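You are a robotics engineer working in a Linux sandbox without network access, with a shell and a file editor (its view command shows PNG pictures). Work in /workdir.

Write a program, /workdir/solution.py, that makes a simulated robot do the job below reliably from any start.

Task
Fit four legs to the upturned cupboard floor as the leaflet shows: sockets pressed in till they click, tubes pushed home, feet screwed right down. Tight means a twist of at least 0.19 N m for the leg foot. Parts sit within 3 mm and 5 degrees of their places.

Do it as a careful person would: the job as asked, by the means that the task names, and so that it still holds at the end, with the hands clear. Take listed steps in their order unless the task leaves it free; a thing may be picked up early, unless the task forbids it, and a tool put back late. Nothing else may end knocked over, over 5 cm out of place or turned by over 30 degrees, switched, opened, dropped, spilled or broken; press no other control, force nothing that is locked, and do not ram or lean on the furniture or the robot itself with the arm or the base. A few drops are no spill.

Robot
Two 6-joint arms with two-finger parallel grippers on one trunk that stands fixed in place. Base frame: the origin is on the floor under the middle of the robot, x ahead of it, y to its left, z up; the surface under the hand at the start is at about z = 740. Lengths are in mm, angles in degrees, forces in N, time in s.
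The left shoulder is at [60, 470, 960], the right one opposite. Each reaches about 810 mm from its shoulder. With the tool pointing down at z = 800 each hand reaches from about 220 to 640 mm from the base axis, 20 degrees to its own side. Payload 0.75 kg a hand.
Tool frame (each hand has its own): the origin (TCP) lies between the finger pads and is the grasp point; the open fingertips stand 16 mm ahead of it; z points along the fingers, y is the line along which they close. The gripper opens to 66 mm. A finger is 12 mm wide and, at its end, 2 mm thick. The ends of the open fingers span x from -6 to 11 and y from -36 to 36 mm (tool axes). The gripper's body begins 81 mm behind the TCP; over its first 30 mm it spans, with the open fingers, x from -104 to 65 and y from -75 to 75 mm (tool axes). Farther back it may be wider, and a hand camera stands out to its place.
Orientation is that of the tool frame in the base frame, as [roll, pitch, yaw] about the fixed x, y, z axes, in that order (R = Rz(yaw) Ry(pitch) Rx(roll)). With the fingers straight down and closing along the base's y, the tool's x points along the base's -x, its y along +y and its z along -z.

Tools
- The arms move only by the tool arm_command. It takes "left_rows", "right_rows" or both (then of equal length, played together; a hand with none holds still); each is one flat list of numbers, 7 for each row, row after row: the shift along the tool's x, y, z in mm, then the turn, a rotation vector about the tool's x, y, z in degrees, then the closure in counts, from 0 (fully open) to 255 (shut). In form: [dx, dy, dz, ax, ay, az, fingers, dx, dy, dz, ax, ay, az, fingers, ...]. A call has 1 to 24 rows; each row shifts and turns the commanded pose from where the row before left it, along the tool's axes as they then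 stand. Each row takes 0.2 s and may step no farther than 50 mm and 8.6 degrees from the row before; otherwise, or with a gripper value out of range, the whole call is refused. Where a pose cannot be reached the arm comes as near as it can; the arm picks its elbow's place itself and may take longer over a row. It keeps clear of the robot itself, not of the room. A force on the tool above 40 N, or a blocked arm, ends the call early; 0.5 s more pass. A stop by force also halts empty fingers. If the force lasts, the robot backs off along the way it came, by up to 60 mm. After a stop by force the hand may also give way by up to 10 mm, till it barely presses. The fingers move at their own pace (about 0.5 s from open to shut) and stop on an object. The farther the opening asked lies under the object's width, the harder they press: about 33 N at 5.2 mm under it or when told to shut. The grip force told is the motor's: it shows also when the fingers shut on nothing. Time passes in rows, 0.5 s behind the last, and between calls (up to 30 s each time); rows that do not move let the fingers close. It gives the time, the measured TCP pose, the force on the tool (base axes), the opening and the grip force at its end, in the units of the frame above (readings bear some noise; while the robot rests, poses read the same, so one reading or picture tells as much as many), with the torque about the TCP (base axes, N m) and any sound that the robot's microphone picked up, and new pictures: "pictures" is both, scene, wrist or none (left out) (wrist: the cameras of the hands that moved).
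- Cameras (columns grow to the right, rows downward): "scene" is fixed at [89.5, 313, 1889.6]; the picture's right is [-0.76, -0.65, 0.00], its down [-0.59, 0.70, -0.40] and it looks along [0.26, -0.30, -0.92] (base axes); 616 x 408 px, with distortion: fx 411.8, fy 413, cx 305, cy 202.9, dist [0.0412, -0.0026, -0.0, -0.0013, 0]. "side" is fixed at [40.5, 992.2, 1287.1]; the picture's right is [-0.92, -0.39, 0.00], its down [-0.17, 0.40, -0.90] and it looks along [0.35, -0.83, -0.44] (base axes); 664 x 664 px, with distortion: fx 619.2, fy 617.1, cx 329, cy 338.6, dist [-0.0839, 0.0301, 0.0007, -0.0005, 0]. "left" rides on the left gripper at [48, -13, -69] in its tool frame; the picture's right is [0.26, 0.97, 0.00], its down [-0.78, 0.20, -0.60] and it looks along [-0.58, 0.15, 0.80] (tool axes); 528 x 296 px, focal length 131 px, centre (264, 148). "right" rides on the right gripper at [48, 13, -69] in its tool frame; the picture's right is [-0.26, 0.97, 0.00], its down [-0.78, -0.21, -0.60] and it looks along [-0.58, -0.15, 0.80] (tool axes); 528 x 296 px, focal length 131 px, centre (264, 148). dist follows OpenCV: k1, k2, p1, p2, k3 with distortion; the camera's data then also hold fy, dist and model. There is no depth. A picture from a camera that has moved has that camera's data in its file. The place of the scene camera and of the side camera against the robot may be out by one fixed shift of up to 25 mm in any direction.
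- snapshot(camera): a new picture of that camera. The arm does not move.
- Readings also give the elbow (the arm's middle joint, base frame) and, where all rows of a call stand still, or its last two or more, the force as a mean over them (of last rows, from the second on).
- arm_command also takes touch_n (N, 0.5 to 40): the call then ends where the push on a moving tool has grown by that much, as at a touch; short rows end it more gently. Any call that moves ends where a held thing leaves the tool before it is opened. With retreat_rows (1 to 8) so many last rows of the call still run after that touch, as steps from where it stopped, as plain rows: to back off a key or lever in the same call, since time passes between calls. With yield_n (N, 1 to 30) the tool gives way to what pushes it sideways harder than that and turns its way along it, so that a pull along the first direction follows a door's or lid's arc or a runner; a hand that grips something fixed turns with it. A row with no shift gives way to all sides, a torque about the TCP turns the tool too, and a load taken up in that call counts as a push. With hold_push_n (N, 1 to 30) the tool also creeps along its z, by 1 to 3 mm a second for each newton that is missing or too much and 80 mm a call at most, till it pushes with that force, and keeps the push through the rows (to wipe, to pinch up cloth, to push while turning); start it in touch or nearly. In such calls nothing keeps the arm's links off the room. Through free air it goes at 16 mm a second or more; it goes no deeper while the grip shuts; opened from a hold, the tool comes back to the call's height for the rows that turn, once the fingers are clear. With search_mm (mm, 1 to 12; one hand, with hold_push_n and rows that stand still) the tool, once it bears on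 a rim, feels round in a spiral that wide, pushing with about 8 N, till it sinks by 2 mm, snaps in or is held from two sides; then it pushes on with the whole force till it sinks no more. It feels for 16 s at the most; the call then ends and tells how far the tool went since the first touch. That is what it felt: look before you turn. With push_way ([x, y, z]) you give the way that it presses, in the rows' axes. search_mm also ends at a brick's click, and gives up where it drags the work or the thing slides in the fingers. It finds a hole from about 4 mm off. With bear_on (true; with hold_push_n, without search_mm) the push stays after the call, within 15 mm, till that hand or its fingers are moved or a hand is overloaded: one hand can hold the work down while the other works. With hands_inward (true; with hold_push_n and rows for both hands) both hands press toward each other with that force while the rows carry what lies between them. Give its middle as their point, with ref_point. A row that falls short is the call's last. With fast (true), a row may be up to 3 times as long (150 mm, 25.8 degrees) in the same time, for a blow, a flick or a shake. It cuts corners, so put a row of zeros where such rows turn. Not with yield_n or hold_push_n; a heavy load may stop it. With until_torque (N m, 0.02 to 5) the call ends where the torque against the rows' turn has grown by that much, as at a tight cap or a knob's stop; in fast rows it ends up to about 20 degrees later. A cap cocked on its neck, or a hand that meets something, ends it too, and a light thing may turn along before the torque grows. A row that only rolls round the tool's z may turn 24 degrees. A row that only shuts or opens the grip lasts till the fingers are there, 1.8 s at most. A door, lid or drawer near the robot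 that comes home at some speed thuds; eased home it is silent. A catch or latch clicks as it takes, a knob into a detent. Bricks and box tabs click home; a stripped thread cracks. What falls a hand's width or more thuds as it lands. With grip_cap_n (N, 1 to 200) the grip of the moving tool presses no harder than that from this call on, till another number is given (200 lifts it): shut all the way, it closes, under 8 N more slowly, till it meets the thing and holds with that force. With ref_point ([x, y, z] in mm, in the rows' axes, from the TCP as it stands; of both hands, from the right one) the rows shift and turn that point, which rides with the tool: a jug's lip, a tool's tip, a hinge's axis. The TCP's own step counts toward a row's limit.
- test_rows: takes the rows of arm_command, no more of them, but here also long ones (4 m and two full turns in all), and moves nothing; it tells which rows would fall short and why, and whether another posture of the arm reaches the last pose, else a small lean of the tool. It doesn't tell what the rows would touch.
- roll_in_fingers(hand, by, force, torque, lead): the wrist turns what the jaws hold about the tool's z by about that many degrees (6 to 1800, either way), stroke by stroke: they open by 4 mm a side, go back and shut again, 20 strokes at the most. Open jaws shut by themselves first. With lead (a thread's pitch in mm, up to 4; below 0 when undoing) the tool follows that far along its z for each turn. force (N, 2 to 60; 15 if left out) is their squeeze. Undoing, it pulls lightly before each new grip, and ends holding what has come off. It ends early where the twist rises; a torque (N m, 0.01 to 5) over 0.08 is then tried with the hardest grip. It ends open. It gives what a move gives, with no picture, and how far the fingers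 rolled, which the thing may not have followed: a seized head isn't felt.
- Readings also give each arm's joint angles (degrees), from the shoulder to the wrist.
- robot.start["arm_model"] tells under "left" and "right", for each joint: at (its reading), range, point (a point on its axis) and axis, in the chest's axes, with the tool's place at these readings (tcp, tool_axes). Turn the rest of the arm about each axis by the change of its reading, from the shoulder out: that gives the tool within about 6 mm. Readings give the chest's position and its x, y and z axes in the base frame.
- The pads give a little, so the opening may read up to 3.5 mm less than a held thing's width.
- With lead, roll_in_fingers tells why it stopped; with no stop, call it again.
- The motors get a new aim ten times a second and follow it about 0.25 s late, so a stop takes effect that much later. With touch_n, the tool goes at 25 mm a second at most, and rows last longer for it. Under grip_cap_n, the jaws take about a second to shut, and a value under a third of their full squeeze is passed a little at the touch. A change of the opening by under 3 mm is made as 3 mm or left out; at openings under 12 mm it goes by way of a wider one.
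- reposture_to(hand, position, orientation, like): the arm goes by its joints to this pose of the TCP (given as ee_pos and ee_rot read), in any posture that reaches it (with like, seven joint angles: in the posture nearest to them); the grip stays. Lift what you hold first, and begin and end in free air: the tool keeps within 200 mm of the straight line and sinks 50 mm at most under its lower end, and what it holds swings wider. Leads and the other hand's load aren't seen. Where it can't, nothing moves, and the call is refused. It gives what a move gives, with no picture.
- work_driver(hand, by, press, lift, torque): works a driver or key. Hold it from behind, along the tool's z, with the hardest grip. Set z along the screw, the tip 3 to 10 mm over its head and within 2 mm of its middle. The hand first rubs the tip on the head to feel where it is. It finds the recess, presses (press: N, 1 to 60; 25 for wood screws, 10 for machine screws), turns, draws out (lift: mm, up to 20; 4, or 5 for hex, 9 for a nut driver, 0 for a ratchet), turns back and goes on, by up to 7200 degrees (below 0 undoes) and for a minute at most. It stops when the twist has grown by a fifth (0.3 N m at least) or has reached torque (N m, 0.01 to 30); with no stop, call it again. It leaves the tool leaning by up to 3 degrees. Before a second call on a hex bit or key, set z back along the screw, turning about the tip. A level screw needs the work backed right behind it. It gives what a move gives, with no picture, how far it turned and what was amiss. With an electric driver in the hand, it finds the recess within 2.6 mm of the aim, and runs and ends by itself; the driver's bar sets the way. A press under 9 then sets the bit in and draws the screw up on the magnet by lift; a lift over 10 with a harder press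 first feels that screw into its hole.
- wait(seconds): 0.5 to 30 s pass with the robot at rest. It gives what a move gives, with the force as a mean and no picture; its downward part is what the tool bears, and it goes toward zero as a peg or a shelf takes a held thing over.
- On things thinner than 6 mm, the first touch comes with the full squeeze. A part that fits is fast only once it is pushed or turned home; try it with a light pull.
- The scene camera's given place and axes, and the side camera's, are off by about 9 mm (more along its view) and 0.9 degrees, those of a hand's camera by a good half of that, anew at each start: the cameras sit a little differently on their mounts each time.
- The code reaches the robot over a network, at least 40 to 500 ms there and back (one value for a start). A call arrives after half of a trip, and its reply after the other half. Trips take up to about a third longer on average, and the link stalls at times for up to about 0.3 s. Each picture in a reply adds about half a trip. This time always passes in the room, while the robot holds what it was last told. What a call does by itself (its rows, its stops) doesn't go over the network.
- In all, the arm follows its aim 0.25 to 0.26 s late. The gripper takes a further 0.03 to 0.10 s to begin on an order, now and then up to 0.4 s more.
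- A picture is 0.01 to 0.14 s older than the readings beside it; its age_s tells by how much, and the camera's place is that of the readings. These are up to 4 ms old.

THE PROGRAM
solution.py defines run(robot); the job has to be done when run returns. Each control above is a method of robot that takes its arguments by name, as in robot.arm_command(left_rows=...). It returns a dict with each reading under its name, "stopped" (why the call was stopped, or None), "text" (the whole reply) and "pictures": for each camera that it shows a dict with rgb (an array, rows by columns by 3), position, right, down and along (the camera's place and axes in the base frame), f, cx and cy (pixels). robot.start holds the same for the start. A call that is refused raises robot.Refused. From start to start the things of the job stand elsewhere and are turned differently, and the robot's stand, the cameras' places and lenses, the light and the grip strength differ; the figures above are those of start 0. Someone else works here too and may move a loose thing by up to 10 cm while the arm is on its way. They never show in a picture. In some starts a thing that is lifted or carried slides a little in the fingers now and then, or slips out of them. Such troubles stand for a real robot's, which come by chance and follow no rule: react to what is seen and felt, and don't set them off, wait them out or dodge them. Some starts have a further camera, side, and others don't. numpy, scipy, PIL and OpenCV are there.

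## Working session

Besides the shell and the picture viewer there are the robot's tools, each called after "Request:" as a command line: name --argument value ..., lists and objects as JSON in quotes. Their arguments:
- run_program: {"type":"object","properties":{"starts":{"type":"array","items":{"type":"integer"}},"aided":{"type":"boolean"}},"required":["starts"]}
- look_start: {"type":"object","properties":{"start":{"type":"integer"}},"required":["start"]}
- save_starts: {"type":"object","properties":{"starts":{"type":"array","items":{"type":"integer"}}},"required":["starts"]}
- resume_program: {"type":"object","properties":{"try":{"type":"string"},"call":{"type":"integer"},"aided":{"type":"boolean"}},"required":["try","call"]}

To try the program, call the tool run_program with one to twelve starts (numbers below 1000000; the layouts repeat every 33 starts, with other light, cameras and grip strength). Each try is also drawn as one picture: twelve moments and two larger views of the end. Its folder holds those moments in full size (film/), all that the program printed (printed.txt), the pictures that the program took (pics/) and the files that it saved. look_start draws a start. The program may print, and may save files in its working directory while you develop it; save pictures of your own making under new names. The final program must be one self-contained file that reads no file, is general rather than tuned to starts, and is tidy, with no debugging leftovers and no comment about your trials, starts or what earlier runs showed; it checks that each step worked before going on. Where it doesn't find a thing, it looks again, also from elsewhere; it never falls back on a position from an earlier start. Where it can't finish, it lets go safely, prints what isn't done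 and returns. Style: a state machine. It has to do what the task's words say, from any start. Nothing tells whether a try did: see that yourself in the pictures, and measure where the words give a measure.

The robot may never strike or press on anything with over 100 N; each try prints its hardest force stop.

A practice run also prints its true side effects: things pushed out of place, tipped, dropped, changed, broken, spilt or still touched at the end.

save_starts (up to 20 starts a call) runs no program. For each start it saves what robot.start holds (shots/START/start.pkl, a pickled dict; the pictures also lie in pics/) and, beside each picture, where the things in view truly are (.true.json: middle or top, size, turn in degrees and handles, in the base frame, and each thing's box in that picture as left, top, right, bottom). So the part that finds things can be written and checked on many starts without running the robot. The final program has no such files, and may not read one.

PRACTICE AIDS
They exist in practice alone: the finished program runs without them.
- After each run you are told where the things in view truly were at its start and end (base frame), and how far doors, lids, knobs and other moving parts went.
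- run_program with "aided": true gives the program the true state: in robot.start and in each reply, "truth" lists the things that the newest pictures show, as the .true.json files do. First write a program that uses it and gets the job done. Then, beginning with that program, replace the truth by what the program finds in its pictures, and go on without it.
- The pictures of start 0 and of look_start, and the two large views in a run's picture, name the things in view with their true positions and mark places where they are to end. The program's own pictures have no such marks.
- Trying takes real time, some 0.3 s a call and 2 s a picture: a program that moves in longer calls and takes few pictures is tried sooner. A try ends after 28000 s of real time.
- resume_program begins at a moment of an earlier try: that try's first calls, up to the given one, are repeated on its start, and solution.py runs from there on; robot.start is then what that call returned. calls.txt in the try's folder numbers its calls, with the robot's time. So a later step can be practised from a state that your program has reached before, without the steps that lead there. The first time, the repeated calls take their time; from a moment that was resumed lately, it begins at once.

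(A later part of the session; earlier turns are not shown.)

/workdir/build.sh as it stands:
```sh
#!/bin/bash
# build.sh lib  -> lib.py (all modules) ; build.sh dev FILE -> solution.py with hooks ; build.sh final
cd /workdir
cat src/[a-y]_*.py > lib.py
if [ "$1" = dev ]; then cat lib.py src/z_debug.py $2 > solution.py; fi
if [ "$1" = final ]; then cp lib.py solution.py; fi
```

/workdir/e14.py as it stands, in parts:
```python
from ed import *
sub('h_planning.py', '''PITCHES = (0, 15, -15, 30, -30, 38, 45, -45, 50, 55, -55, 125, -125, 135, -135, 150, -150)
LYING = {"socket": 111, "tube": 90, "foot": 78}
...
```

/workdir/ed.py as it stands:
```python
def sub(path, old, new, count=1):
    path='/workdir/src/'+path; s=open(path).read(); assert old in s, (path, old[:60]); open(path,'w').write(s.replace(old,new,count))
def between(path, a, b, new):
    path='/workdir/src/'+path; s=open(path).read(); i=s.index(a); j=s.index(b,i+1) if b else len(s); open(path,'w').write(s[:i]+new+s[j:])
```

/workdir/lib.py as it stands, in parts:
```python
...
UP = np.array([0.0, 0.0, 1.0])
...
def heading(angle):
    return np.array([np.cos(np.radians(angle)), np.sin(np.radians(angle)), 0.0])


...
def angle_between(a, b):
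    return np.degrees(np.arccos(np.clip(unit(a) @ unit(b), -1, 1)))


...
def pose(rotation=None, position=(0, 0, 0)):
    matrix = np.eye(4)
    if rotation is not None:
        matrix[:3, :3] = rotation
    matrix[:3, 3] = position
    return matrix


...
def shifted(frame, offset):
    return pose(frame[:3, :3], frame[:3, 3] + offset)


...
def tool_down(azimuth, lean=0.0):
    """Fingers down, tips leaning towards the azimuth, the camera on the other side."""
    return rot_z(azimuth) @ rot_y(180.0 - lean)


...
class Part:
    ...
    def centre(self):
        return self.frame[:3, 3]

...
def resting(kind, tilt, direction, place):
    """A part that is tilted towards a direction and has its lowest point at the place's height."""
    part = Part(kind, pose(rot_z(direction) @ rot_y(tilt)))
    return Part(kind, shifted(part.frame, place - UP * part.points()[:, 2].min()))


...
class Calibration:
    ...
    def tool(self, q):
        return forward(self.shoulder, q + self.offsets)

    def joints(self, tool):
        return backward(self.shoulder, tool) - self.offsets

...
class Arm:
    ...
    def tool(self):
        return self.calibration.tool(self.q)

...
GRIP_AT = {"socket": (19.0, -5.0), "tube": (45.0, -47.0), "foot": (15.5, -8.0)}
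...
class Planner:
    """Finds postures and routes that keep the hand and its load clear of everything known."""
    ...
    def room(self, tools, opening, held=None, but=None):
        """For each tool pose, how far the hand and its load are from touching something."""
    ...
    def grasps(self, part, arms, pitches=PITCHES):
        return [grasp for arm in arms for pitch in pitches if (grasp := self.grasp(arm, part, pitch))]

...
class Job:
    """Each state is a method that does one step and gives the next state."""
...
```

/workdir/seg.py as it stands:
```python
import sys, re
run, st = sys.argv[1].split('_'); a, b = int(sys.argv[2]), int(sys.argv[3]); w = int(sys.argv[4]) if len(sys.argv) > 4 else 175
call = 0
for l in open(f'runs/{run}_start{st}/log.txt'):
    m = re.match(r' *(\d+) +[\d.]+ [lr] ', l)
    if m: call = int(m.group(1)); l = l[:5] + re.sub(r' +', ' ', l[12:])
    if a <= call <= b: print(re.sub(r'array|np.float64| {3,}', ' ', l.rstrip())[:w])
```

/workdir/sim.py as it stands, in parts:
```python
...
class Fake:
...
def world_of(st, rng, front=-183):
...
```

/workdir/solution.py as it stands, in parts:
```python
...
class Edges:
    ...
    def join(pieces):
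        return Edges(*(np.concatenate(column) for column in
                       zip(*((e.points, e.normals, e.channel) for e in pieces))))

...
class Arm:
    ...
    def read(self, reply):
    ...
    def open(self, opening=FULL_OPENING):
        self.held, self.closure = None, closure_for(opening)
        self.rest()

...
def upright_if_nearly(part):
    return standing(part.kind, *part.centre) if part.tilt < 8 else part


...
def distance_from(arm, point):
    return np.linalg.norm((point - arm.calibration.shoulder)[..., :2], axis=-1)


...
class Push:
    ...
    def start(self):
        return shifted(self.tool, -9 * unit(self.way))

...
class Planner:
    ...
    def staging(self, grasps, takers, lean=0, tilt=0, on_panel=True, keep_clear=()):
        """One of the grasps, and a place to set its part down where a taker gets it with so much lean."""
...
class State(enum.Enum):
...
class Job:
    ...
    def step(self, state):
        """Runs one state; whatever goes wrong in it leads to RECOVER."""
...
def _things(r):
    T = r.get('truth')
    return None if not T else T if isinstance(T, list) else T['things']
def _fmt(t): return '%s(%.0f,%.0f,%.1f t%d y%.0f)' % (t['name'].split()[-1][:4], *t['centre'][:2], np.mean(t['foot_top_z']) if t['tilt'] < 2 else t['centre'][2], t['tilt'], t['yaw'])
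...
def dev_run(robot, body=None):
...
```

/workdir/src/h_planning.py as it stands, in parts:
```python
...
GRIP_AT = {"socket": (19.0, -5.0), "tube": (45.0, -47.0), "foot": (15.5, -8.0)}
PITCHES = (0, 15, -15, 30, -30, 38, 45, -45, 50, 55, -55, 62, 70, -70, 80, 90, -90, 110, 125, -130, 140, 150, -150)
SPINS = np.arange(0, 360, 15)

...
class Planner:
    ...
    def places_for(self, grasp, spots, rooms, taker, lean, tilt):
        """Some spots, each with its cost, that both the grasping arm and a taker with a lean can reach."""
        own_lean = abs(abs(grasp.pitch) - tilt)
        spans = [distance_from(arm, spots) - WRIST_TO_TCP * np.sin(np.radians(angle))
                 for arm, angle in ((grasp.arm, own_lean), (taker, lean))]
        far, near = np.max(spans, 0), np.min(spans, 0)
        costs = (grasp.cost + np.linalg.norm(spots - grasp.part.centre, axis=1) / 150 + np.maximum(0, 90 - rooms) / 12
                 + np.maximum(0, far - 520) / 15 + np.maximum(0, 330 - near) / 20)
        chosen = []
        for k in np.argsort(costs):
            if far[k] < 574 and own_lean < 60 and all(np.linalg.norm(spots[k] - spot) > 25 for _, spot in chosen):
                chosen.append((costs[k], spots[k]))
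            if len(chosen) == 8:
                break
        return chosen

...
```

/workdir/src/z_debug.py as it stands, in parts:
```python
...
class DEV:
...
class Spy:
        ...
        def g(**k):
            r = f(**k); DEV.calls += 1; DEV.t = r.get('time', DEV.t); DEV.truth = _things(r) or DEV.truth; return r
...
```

```bash
cd /workdir && cat > e15.py <<'E'
from ed import *
sub('h_planning.py', '''            if far[k] < 574 and own_lean < 60 and all(np.linalg.norm(spots[k] - spot) > 25 for _, spot in chosen):
''', '''            new = all(np.linalg.norm(spots[k] - spot) > (70 if tilt else 25) for _, spot in chosen)
            if far[k] < 574 and own_lean < 60 and new:
''')
E
python3 e15.py && ./build.sh lib && time OMP_NUM_THREADS=1 python3 far.py 3 25
```

```text
                   [200, 240, 300, 450, 560, 600, 640, 680, 710, 725, 735]
socket 30 0           2    2    2    2    2    2    2    3    3    -    -  1s
socket 30 45          2    2    2    2    2    2    2    2    3    -    -  1s
socket 30 90          2    2    2    2    2    2    2    2    2    2    -  1s
socket 30 135         2    2    2    2    2    2    2    2    2    2    2  1s
socket 30 180         2    2    2    2    2    2    2    2    2    2    2  1s
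socket 30 225         2    2    2    2    2    2    2    2    2    2    2  1s
socket 30 270         2    2    2    2    2    2    2    2    2    2    -  1s
socket 30 315         2    2    2    2    2    2    2    2    3    -    -  1s
tube 90 0             2    2    2    3    -    -    -    3    3    3    3  1s
tube 90 45            2    2    2    3    3    3    3    3    -    -    -  1s
tube 90 90            2    2    2    2    2    -    -    -    -    -    -  1s
tube 90 180           -    3    3    3    3    3    3    2    2    2    2  1s
foot 78 0             2    2    2    2    3    3    3    3    3    3    -  2s
foot 78 45            2    2    2    2    3    3    3    3    -    -    -  1s
foot 78 90            2    2    2    2    2    2    3    -    -    -    -  1s
foot 78 180           3    3    3    2    2    2    2    2    2    -    2  2s
socket 111 0          3    3    3    4    4    4    4    4    4    -    -  1s
socket 111 45         3    3    3    3    4    4    4    4    -    -    -  1s
socket 111 90         3    3    3    3    3    4    4    -    -    -    -  1s
socket 111 180        4    4    4    4    4    4    4    4    3    3    -  2s
foot 180 0            3    3    3    3    3    3    3    3    3    -    -  2s
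socket 180 0          4    4    4    4    4    4    4    4    4    -    -  2s
real	1m36.377s
user	2m46.074s
sys	0m1.380s
```

```bash
cd /workdir && python3 seg.py 042_49 203 236 200
```

```text
 203 l look<look_at P 324.3 308.0 958.6 z -9.7 -10.9 q6 18 F 2.2 -1.5 -1.3 M 0.09 e [ 0.3 -0.8 -0.5 -0.3 0.1 0.5] g 65.9
 TRUE sock(287,279,761.0 t29 y50) pane(407,14,758.0 t0 y-92)
 see_panel 0.2s ( ([408.8,  13.5, 759.2]),  ([ 0.1, -0.2, -1.8]))
 find_parts 0.8s foot(417.8,384.7,758.4 t1.9) sock(291.3,271.1,758.4 t30.3)
=== CHOOSE call 203 t 447
=== PICK call 203 t 447 left sock(291.3,271.1,758.4 t30.3) pitch -30 open 60 -> sock(380.0,-60.0,778.5 t0.0)
 204 l anchor<take_over P 324.4 308.1 958.8 z -9.7 -10.9 q6 18 F 2.4 -2.3 -0.2 M 0.05 e [ 0.3 -0.8 -0.5 -0.3 0.0 0.5] g 65.9
 205 l rest<open P 324.0 308.6 959.0 z -9.9 -10.9 q6 18 F -0.4 -0.7 -1.8 M 0.08 e [ 0.2 -0.9 -0.4 -0.3 -0.2 0.5] g 60.2
 206 l travel<go P 278.4 250.6 831.4 z 6.3 17.4 q6 -36 F 0.5 -0.5 1.4 M 0.02 e [-0.2 0.0 -0.2 0.2 0.3 -0.3] g 60.2
 207 l look<approach P 278.2 250.7 831.2 z 6.3 17.5 q6 -36 F 1.5 -0.8 3.0 M 0.02 e [-0.2 -0.0 -0.2 0.3 0.2 -0.4] g 60.2
 TRUE sock(287,279,761.0 t29 y50) pane(407,14,758.0 t0 y-92)
 find_parts 0.3s sock(292.0,271.6,758.3 t29.3)
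 208 l hook<settle P 278.0 263.0 799.6 z 4.7 19.3 q6 -36 F 0.1 -1.8 2.7 M 0.02 e [ 0.3 -0.4 0.1 0.1 -0.1 -0.1] g 60.2
 209 l look<pick P 277.9 263.2 799.5 z 4.7 19.3 q6 -36 F 0.4 -1.5 3.0 M 0.01 e [ 0.3 -0.4 0.1 0.1 -0.1 -0.1] g 60.2
 TRUE sock(287,279,761.0 t29 y50) pane(407,14,758.0 t0 y-92)
 align_part sock(292.3,271.8,757.9 t29.2) 91 0.95
 210 l trim<settle P 280.3 264.1 799.3 z 5.2 19.4 q6 -36 F -0.8 -0.5 2.6 M 0.15 e [ 0.1 -0.5 0.0 0.3 -0.2 -0.2] g 60.2
 211 l advance<advance_to P 282.1 265.2 792.3 z 5.3 19.2 q6 -36 F 0.3 -1.6 3.3 M -0.03 e [ 0.1 -0.4 0.3 0.4 -0.3 -0.6] g 60.2
 212 l advance<advance_to P 282.6 266.4 786.4 z 5.3 19.2 q6 -37 F 0.9 -1.9 3.2 M -0.02 e [ 0.2 -0.4 0.5 0.4 -0.4 -0.5] g 60.2
 213 l advance<advance_to P 282.4 268.6 780.2 z 5.4 19.3 q6 -37 F 0.3 -0.8 3.2 M -0.01 e [ 0.4 -0.4 0.4 0.4 -0.4 -0.3] g 60.2
 214 l advance<advance_to P 282.6 271.3 774.1 z 5.4 19.4 q6 -38 F 1.3 -1.6 2.7 M 0.00 e [ 0.4 -0.4 0.2 0.2 -0.4 -0.1] g 60.2
 215 l shut<grip P 283.7 272.6 772.8 z 5.6 19.2 q6 -38 F 0.3 -1.9 2.8 M 0.03 e [ 0.2 -0.5 -0.0 -0.2 0.2 0.3] g 38.7
 216 l advance<pick P 283.6 270.9 804.7 z 5.5 19.1 q6 -35 F -1.0 1.6 -5.4 M -0.01 e [ 0.2 -1.4 -0.7 0.0 0.2 0.3] g 38.7
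=== SET_DOWN call 216 t 473
 217 l travel<go P 377.2 -60.1 824.5 z -7.1 -27.0 q6 -118 F -0.3 -0.7 1.7 M -0.01 e [ 0.3 -0.4 -0.9 -0.5 0.1 0.3] g 38.1
 218 l look<set_down P 377.5 -60.2 824.4 z -7.1 -27.1 q6 -118 F -0.2 -0.7 2.1 M 0.00 e [ 0.2 -0.4 -0.9 -0.4 0.2 0.2] g 38.1
 TRUE sock(378,-58,801.0 t24 y166) pane(407,14,758.0 t0 y-92)
 see_load 0.0s ( ([-8.3, -0.7, 24.4]),  ([6.8, 0.4]), 'sock(377.0,-64.9,799.1 t22.5)', 'share 0.88')
 219 l hook<settle P 375.9 -60.7 811.0 z -2.4 -6.4 q6 -136 F -4.5 6.4 0.7 M -0.05 e [ 0.3 1.5 -5.6 -0.2 2.6 -0.2] g 38.1
!!! TROUBLE the left arm does not get to its place
=== RECOVER call 219 t 484
 220 l relax<get_clear P 375.5 -59.4 805.8 z -2.6 -6.0 q6 -136 F 2.5 -2.7 0.5 M -0.09 e [-0.3 -0.2 -2.1 -0.1 0.9 -0.3] g 38.1
 221 l rest<get_clear P 375.4 -59.4 805.5 z -2.6 -6.0 q6 -136 F 2.7 -3.3 1.0 M -0.08 e [-0.3 -0.1 -2.3 -0.1 1.0 -0.3] g 38.1
 222 l travel<get_clear P 360.6 -36.9 824.6 z -3.9 -4.0 q6 -136 F 0.4 -0.9 -3.8 M 0.11 e [ 0.1 -2.4 -1.3 0.0 0.1 0.0] g 37.8
 223 l anchor<get_clear P 361.1 -38.0 826.8 z -3.7 -4.3 q6 -136 F 0.1 -0.6 -4.9 M 0.11 e [ 0.1 -2.4 -1.0 0.0 0.0 0.0] g 37.8
 224 l travel<go P 343.1 60.6 972.9 z 8.0 -11.3 q6 -5 F 7.2 -9.7 0.0 M 0.10 e [ 0.4 -2.1 0.3 -0.2 -0.5 0.7] g 37.8
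 225 l look<look_at P 343.1 60.7 972.9 z 8.0 -11.3 q6 -5 F 5.8 -9.7 0.6 M 0.10 e [ 0.4 -2.1 0.2 -0.2 -0.4 0.7] g 37.8
 TRUE sock(351,58,953.0 t19 y34) pane(407,14,758.0 t0 y-92)
 see_panel 0.3s ( ([407.3,  15.1, 757.0]),  ([ 0.1,  0.1, -2.0]))
=== SET_DOWN call 225 t 496
 226 l travel<go P 374.2 64.1 830.9 z -4.0 5.9 q6 -3 F -8.2 9.7 0.9 M 0.09 e [ 0.3 -0.9 -0.5 0.1 -0.1 0.2] g 37.8
 227 l look<set_down P 374.3 64.1 831.0 z -4.0 5.9 q6 -3 F -7.8 9.6 0.6 M 0.12 e [ 0.3 -0.9 -0.5 0.1 -0.1 0.2] g 37.8
 TRUE sock(376,68,808.0 t4 y36) pane(407,14,758.0 t0 y-92)
 see_load 0.0s ( ([-8.6, -0.4, 24.6]),  ([4.2, 1.1]), 'sock(377.4,59.5,805.5 t2.9)', 'share 0.97')
 228 l hook<settle P 377.8 65.1 814.2 z -1.5 3.8 q6 -3 F 0.2 -0.8 3.0 M 0.10 e [ 0.3 -0.6 -0.1 0.2 -0.0 -0.0] g 37.8
 229 l advance<advance_to P 378.0 65.4 809.1 z -1.5 3.8 q6 -3 F -0.2 -1.1 3.6 M 0.09 e [ 0.2 -0.7 0.0 0.2 -0.2 -0.1] g 37.8
 230 l advance<advance_to P 378.2 65.2 805.0 z -1.5 3.7 q6 -3 F 0.5 -1.3 2.8 M 0.09 e [ 0.2 -0.6 0.0 0.3 -0.1 -0.1] g 37.8
 231 l advance<advance_to P 378.4 65.4 801.7 z -1.5 3.8 q6 -3 F -1.1 -0.2 6.6 M 0.07 e [ 0.2 -0.4 0.1 0.2 -0.3 -0.1] g 37.8
 232 l advance<advance_to P 378.5 65.4 801.7 z -1.5 3.8 q6 -3 F -1.8 1.0 11.5 M 0.09 e [ 0.2 -0.1 0.2 0.2 -0.8 -0.1] g 37.8
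 233 l relax<let_go P 378.5 65.4 801.6 z -1.5 3.8 q6 -3 F -0.4 0.1 0.2 M -0.02 e [-0.0 -1.1 -0.6 0.1 0.2 -0.3] g 37.8
 234 l rest<open P 378.5 65.6 801.7 z -1.4 3.8 q6 -4 F -0.5 0.9 -0.4 M -0.04 e [-0.0 -1.1 -0.6 -0.0 0.1 -0.0] g 59.8
 235 l advance<let_go P 379.6 63.8 843.0 z -1.8 4.4 q6 -3 F 0.3 0.3 -3.9 M -0.03 e [-0.4 -2.3 -0.7 -0.1 -0.1 -0.1] g 59.8
=== CHOOSE call 235 t 516
=== PICK call 235 t 516 right sock(382.7,59.9,776.7 t0.0) pitch 15 open 60 -> sock(400.0,-80.0,778.5 t0.0)
 236 l travel<park P 62.6 206.8 1060.8 z -2.7 -2.5 q6 0 F 0.5 -5.5 2.6 M 0.03 e [-0.4 -1.1 -0.0 0.0 0.3 0.1] g 59.8
```

```bash
cd /workdir && cat > t43.py <<'E'
from far import *
import lib
ALL = tuple(range(-170, 171, 5))
for kind, tilt, direction, dist, brg in [('tube', 90, 0, 560, -5), ('tube', 90, 0, 600, -5), ('tube', 90, 0, 680, -5), ('tube', 90, 180, 200, -5), ('tube', 90, 90, 600, -5), ('tube', 90, 90, 400, -5)]:
    job = Job(Fake(16)); W = job.world = world_of(16, np.random.default_rng(0)); W.panel = shifted(W.panel, (-90, 0, 0)); W.leaflets = []
    P = Planner(W); part = resting(kind, tilt, brg + direction, np.array([60, 470, 0.]) + dist * heading(brg) + UP * 740); W.loose = [part]
    print(kind, tilt, direction, dist, part.centre.round(), [(g.pitch, round(angle_between(g.tool[:3, 2], -UP))) for g in P.grasps(part, job.arms[:1], ALL)])
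    for pitch in (90, 110, 125):
        t = part.frame @ pose(tool_down(180, pitch), UP * GRIP_AT[kind][abs(pitch) > 90]); t2 = part.frame @ pose(tool_down(0, pitch), UP * GRIP_AT[kind][abs(pitch) > 90])
        t = min(t, t2, key=lambda t: angle_between(t[:3, 2], -UP))
        print('   ', pitch, t[:3,3].round(), P.room([t], 50, but=part).round(1), job.arms[0].calibration.joints(t).round())
E
OMP_NUM_THREADS=1 python3 t43.py
```

```text
tube 90 0 560 [618. 421. 757.] [(95, 5), (100, 10)]
    90 [663. 417. 757.] [1.5] [-5. 76. 17. -0. 87.  0.]
    110 [571. 425. 757.] [0.4] [-5. 38. 97. -0. 25.  0.]
    125 [571. 425. 757.] [0.9] [ -5.  36. 109.  -0.   0.   0.]
tube 90 0 600 [658. 418. 757.] [(95, 5), (100, 10), (120, 30)]
    90 [703. 414. 757.] [1.5] [-5. 79. 11. -0. 90.  0.]
    110 [611. 422. 757.] [0.4] [-5. 44. 85. -0. 31.  0.]
    125 [611. 422. 757.] [0.9] [-5. 41. 98. -0.  6.  0.]
tube 90 0 680 [737. 411. 757.] [(120, 30), (125, 35)]
    90 [782. 407. 757.] [1.5] [-5. 79. 11. -0. 90.  0.]
    110 [691. 415. 757.] [0.4] [-5. 59. 54. -0. 47.  0.]
    125 [691. 415. 757.] [0.9] [-5. 53. 73. -0. 19.  0.]
tube 90 180 200 [259. 453. 757.] [(-125, 35), (-120, 30), (-115, 25), (-110, 20), (-105, 15), (-100, 10), (-95, 5)]
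    90 [214. 456. 757.] [-28.] [  -5.    7.  162.    0.   12. -180.]
    110 [306. 448. 757.] [0.4] [  -5.   24.  128.    0.   48. -180.]
    125 [306. 448. 757.] [0.9] [  -5.   33.  117.    0.   65. -180.]
tube 90 90 600 [658. 418. 757.] []
    90 [662. 463. 757.] [1.5] [ -1.  72.  25.   0.  83. -86.]
    110 [654. 371. 757.] [0.4] [ -16.   80.   11.   20.   92. -101.]
    125 [654. 371. 757.] [0.9] [ -20.   82.   11.   34.   96. -104.]
tube 90 90 400 [458. 435. 757.] [(-125, 35), (-120, 30), (-115, 25), (-110, 20), (-105, 15), (-100, 10), (-95, 5), (-90, 0), (-85, 5), (-80, 10), (-60, 30), (-55, 35), (-50, 40), (-45, 45), (55, 35), (60, 30), (65, 25), (70, 20), (75, 15), (80, 10), (85, 5), (90, 0), (95, 5), (100, 10), (120, 30), (125, 35)]
    90 [462. 480. 757.] [1.5] [  1.  31. 108.   0.  41. -84.]
    110 [454. 388. 757.] [0.4] [ -21.   35.  104.   26.   49. -124.]
    125 [454. 388. 757.] [0.9] [ -27.   40.  100.   38.   61. -137.]
```

```bash
cd /workdir && cat > e16.py <<'E'
from ed import *
sub('h_planning.py', '''PITCHES = (0, 15, -15, 30, -30, 38, 45, -45, 50, 55, -55, 62, 70, -70, 80, 90, -90, 110, 125, -130, 140, 150, -150)
''', '''PITCHES = (0, 15, 30, 38, 45, 50, 55, 62, 70, 80, 90, 100, 120, 125, 140, 150,
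           -15, -30, -45, -55, -70, -90, -120, -130, -150)
''')
E
python3 e16.py && ./build.sh lib && time OMP_NUM_THREADS=1 python3 far.py 11 25 && OMP_NUM_THREADS=1 python3 sim.py > sim.out; grep -c OK sim.out; grep -v OK sim.out
```

```text
                   [200, 240, 300, 450, 560, 600, 640, 680, 710, 725, 735]
tube 90 0             2    2    2    3    3    3    3    3    3    3    3  1s
tube 90 45            2    2    2    3    3    3    3    3    -    -    -  1s
tube 90 90            2    2    2    2    2    -    -    -    -    -    -  1s
tube 90 180           3    3    3    3    3    3    3    2    2    2    2  1s
foot 78 0             2    2    2    2    3    3    3    3    3    3    -  2s
foot 78 45            2    2    2    2    3    3    3    3    -    -    -  2s
foot 78 90            2    2    2    2    2    2    3    -    -    -    -  2s
foot 78 180           3    3    3    2    2    2    2    2    2    -    2  2s
socket 111 0          3    3    3    4    4    4    4    4    4    -    -  1s
socket 111 45         3    3    3    3    4    4    4    4    -    -    -  1s
socket 111 90         3    3    3    3    3    4    4    -    -    -    -  2s
socket 111 180        4    4    4    4    4    4    4    4    3    3    -  2s
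foot 180 0            3    3    3    3    3    3    3    3    3    -    -  2s
socket 180 0          4    4    4    4    4    4    4    4    4    -    -  2s
33
real	1m21.768s
user	2m13.556s
sys	0m1.100s
```

```bash
cd /workdir && diff -rq src src_bak_ctx3; cat build.sh; cat d1.py; cat > d9.py <<'E'
DEV.most = 6
RESUME = ('042_start49', 312, 'CHOOSE')
DEV.stop = lambda job, nxt: all(job.world.legs)
E
./build.sh dev d9.py && grep -n "^ *31[0-3]" runs/042_start49/calls.txt | cut -c1-120
```

```text
Files src/h_planning.py and src_bak_ctx3/h_planning.py differ
Files src/j_job.py and src_bak_ctx3/j_job.py differ
#!/bin/bash
# build.sh lib  -> lib.py (all modules) ; build.sh dev FILE -> solution.py with hooks ; build.sh final
cd /workdir
cat src/[a-y]_*.py > lib.py
if [ "$1" = dev ]; then cat lib.py src/z_debug.py $2 > solution.py; fi
if [ "$1" = final ]; then cp lib.py solution.py; fi
DEV.most = 6
310:310 668.4 s arm_command
311:311 670.6 s arm_command
312:312 671.7 s arm_command
313:313 674.3 s arm_command
```

Request:
resume_program --try "042_start49" --call 312 --aided true

```text
start 49: the program ran to its end; ended at 869 s after 90 calls; force stops 0; side effects: none; picture: runs/043_start49/film.png
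truly, at the start (base frame, mm): leg tube middle [353.0, -326.0, 800.0], turned -141.0 degrees; leg tube middle [425.0, -280.0, 800.0], turned -90.0 degrees; leg tube middle [452.0, -362.0, 800.0], turned -91.0 degrees; leg tube middle [510.0, -379.0, 800.0], turned 19.0 degrees; leg socket middle [287.0, 279.0, 761.0], turned 50.0 degrees; leg foot middle [394.0, 523.0, 760.0], turned -20.0 degrees; leg socket middle [425.0, 295.0, 763.0], turned -90.0 degrees; leg foot middle [411.0, 393.0, 760.0], turned 18.0 degrees; leg socket middle [513.0, 295.0, 763.0], turned -90.0 degrees; leg foot middle [428.0, -475.0, 760.0], turned -59.0 degrees; leg socket middle [632.0, 360.0, 760.0], turned -119.0 degrees; leg foot middle [705.0, -300.0, 760.0], turned 3.0 degrees; cupboard floor panel middle [460.0, 9.0, 758.0], turned -90.0 degrees
truly, at the end (base frame, mm): leg tube middle [353.0, -326.0, 800.0], turned -141.0 degrees; leg tube middle [425.0, -280.0, 800.0], turned -90.0 degrees; leg tube middle [452.0, -362.0, 800.0], turned -91.0 degrees; leg tube middle [510.0, -379.0, 800.0], turned 19.0 degrees; leg socket middle [319.0, -118.0, 766.0], turned 38.0 degrees; leg foot middle [394.0, 523.0, 760.0], turned -20.0 degrees; leg socket middle [496.0, 168.0, 766.0], turned 165.0 degrees; leg foot middle [411.0, 393.0, 760.0], turned 18.0 degrees; leg socket middle [326.0, 172.0, 765.0], turned -119.0 degrees; leg foot middle [428.0, -475.0, 760.0], turned -59.0 degrees; leg socket middle [489.0, -122.0, 766.0], turned -39.0 degrees; leg foot middle [705.0, -300.0, 760.0], turned 3.0 degrees; cupboard floor panel middle [407.0, 14.0, 758.0], turned -91.0 degrees; leaflet middle [805.0, 9.0, 873.0], turned -92.0 degrees
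end t868 calls 402 legs [1, 1, 1, 1]
```

```bash
cd /workdir && grep "===\|!!!" runs/043_start49/log.txt | cut -c1-150; echo; grep "=== CHOOSE\|=== PICK" runs/042_start50/log.txt | cut -c1-130 | awk 'NR<=70'
```

```text
=== CHOOSE call 312 t 672 
=== PICK call 312 t 672 left sock(728.4,339.7,761.6 t29.5) pitch 62 open 60 -> sock(560.0,420.0,761.3 t30.0)
=== SET_DOWN call 323 t 693 
=== CHOOSE call 332 t 714 
=== PICK call 332 t 714 left sock(559.5,420.0,763.2 t30.0) pitch -30 open 60 -> sock(420.0,-60.0,778.5 t0.0)
=== SET_DOWN call 345 t 743 
=== CHOOSE call 357 t 771 
=== PICK call 357 t 771 right sock(421.6,-61.8,776.5 t0.0) pitch 0 open 60 -> hole 3
=== FIT call 380 t 823 

=== CHOOSE call 114 t 226 
=== CHOOSE call 136 t 284 
=== PICK call 136 t 284 left sock(431.5,353.3,761.8 t0.0) pitch 0 open 60 -> hole 2
=== CHOOSE call 171 t 349 
=== PICK call 171 t 349 left sock(343.7,350.5,761.7 t0.0) pitch 0 open 60 -> hole 0
=== CHOOSE call 208 t 415 
=== PICK call 208 t 415 left sock(554.7,507.1,758.3 t0.0) pitch 0 open 60 -> sock(380.0,0.0,778.5 t0.0)
=== CHOOSE call 235 t 468 
=== PICK call 235 t 468 right sock(382.1,-0.5,779.8 t0.0) pitch 0 open 60 -> hole 3
=== CHOOSE call 277 t 544 
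=== PICK call 277 t 544 left sock(575.7,409.2,761.2 t31.0) pitch 0 open 60 -> sock(380.0,0.0,778.5 t0.0)
=== CHOOSE call 305 t 601 
=== PICK call 305 t 601 right sock(381.1,-0.8,779.6 t0.0) pitch 0 open 60 -> hole 1
=== CHOOSE call 344 t 672 
=== PICK call 344 t 672 right tube(437.1,-223.2,797.5 t0.0) pitch 0 open 54 -> hole 3
=== CHOOSE call 388 t 749 
=== PICK call 388 t 749 right tube(425.6,-327.0,797.9 t0.0) pitch 0 open 54 -> hole 1
=== CHOOSE call 425 t 814 
=== PICK call 425 t 814 right tube(555.9,-266.6,799.0 t0.0) pitch 0 open 54 -> tube(380.0,0.0,818.0 t0.0)
=== CHOOSE call 453 t 869 
=== PICK call 453 t 869 left tube(380.5,1.3,815.7 t0.0) pitch 0 open 54 -> hole 2
=== CHOOSE call 491 t 936 
=== PICK call 491 t 936 right tube(720.0,-220.1,799.2 t0.0) pitch 38 open 54 -> tube(400.0,80.0,818.0 t0.0)
=== CHOOSE call 520 t 992 
=== PICK call 520 t 992 left tube(401.7,84.2,816.7 t0.0) pitch 0 open 54 -> hole 0
=== CHOOSE call 555 t 1054 
=== PICK call 555 t 1054 right foot(553.5,-339.3,760.9 t0.0) pitch 0 open 66 -> hole 3
=== CHOOSE call 587 t 1113 
=== CHOOSE call 606 t 1148 
=== CHOOSE call 627 t 1191 
=== CHOOSE call 650 t 1238 
=== CHOOSE call 672 t 1283 
=== CHOOSE call 707 t 1346 
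=== PICK call 707 t 1346 left foot(466.8,498.1,758.0 t0.0) pitch 0 open 66 -> hole 2
=== CHOOSE call 741 t 1408 
=== CHOOSE call 759 t 1443 
=== CHOOSE call 779 t 1481 
=== CHOOSE call 798 t 1518 
=== CHOOSE call 819 t 1558 
=== CHOOSE call 854 t 1621 
=== PICK call 854 t 1621 right foot(559.5,-447.9,759.7 t0.0) pitch 0 open 66 -> hole 1
=== CHOOSE call 889 t 1686 
=== CHOOSE call 908 t 1720 
=== CHOOSE call 931 t 1765 
=== CHOOSE call 948 t 1799 
=== CHOOSE call 968 t 1840 
=== CHOOSE call 998 t 1891 
=== PICK call 998 t 1891 left foot(327.7,573.1,761.6 t0.0) pitch 0 open 66 -> hole 0
=== CHOOSE call 1031 t 1951 
=== CHOOSE call 1047 t 1981 
=== CHOOSE call 1066 t 2018 
=== CHOOSE call 1084 t 2055 
=== CHOOSE call 1105 t 2095 
=== CHOOSE call 1136 t 2152 
=== CHOOSE call 1158 t 2206 
```

```bash
cd /workdir && cat > d10.py <<'E'
DEV.most = 12
def body(job, state):
    while state is not State.CHOOSE: state = job.step(state)
    seed = int(abs(job.robot.start['left_ee_pos'][0]) * 10); w = job.world; forget = []
    for kind, tilts in [('socket', (30, 111) if seed % 2 else (30, 111, 180)), ('foot', (88,) if seed // 2 % 2 else (88, 180)), ('tube', (90,))]:
        last = min((p for p in w.loose if p.kind == kind), key=lambda p: min(abs(distance_from(a, p.centre) - 430) for a in job.arms)).centre
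        for tilt in tilts:
            for attempt in range(3):
                part = min((p for p in w.loose if p.kind == kind), key=lambda p: np.linalg.norm(p.centre - last))
                plan = job.planner.staging(job.planner.grasps(upright_if_nearly(part), job.arms), job.arms, tilt=tilt, on_panel=False)
                if plan is None: print('no plan', kind, tilt); break
                job.grasp, job.target = plan; state = job.step(State.PICK)
                while state is not State.CHOOSE: state = job.step(state)
                part = min((p for p in w.loose if p.kind == kind), key=lambda p: np.linalg.norm(p.centre - plan[1].centre))
                if abs(part.tilt - tilt) < 20: last = part.centre; break
        forget.append(last)
    w.loose = [p for p in w.loose if min(np.linalg.norm(p.centre - f) for f in forget) > 20]; w.toppled.clear()
    T = _things(job.robot.snapshot(camera='scene')); print('toppled at', DEV.calls, ' '.join(_fmt(t) for t in T if t['tilt'] > 35 and 'leg' in t['name']), len(job.troubles))
    job.troubles.clear(); job.steps = 0
    job.run(State.SURVEY)
def run(robot): dev_run(robot, body)
E
./build.sh dev d10.py && python3 -c "import ast;ast.parse(open('/workdir/solution.py').read())" && echo ok
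```

```text
ok
```

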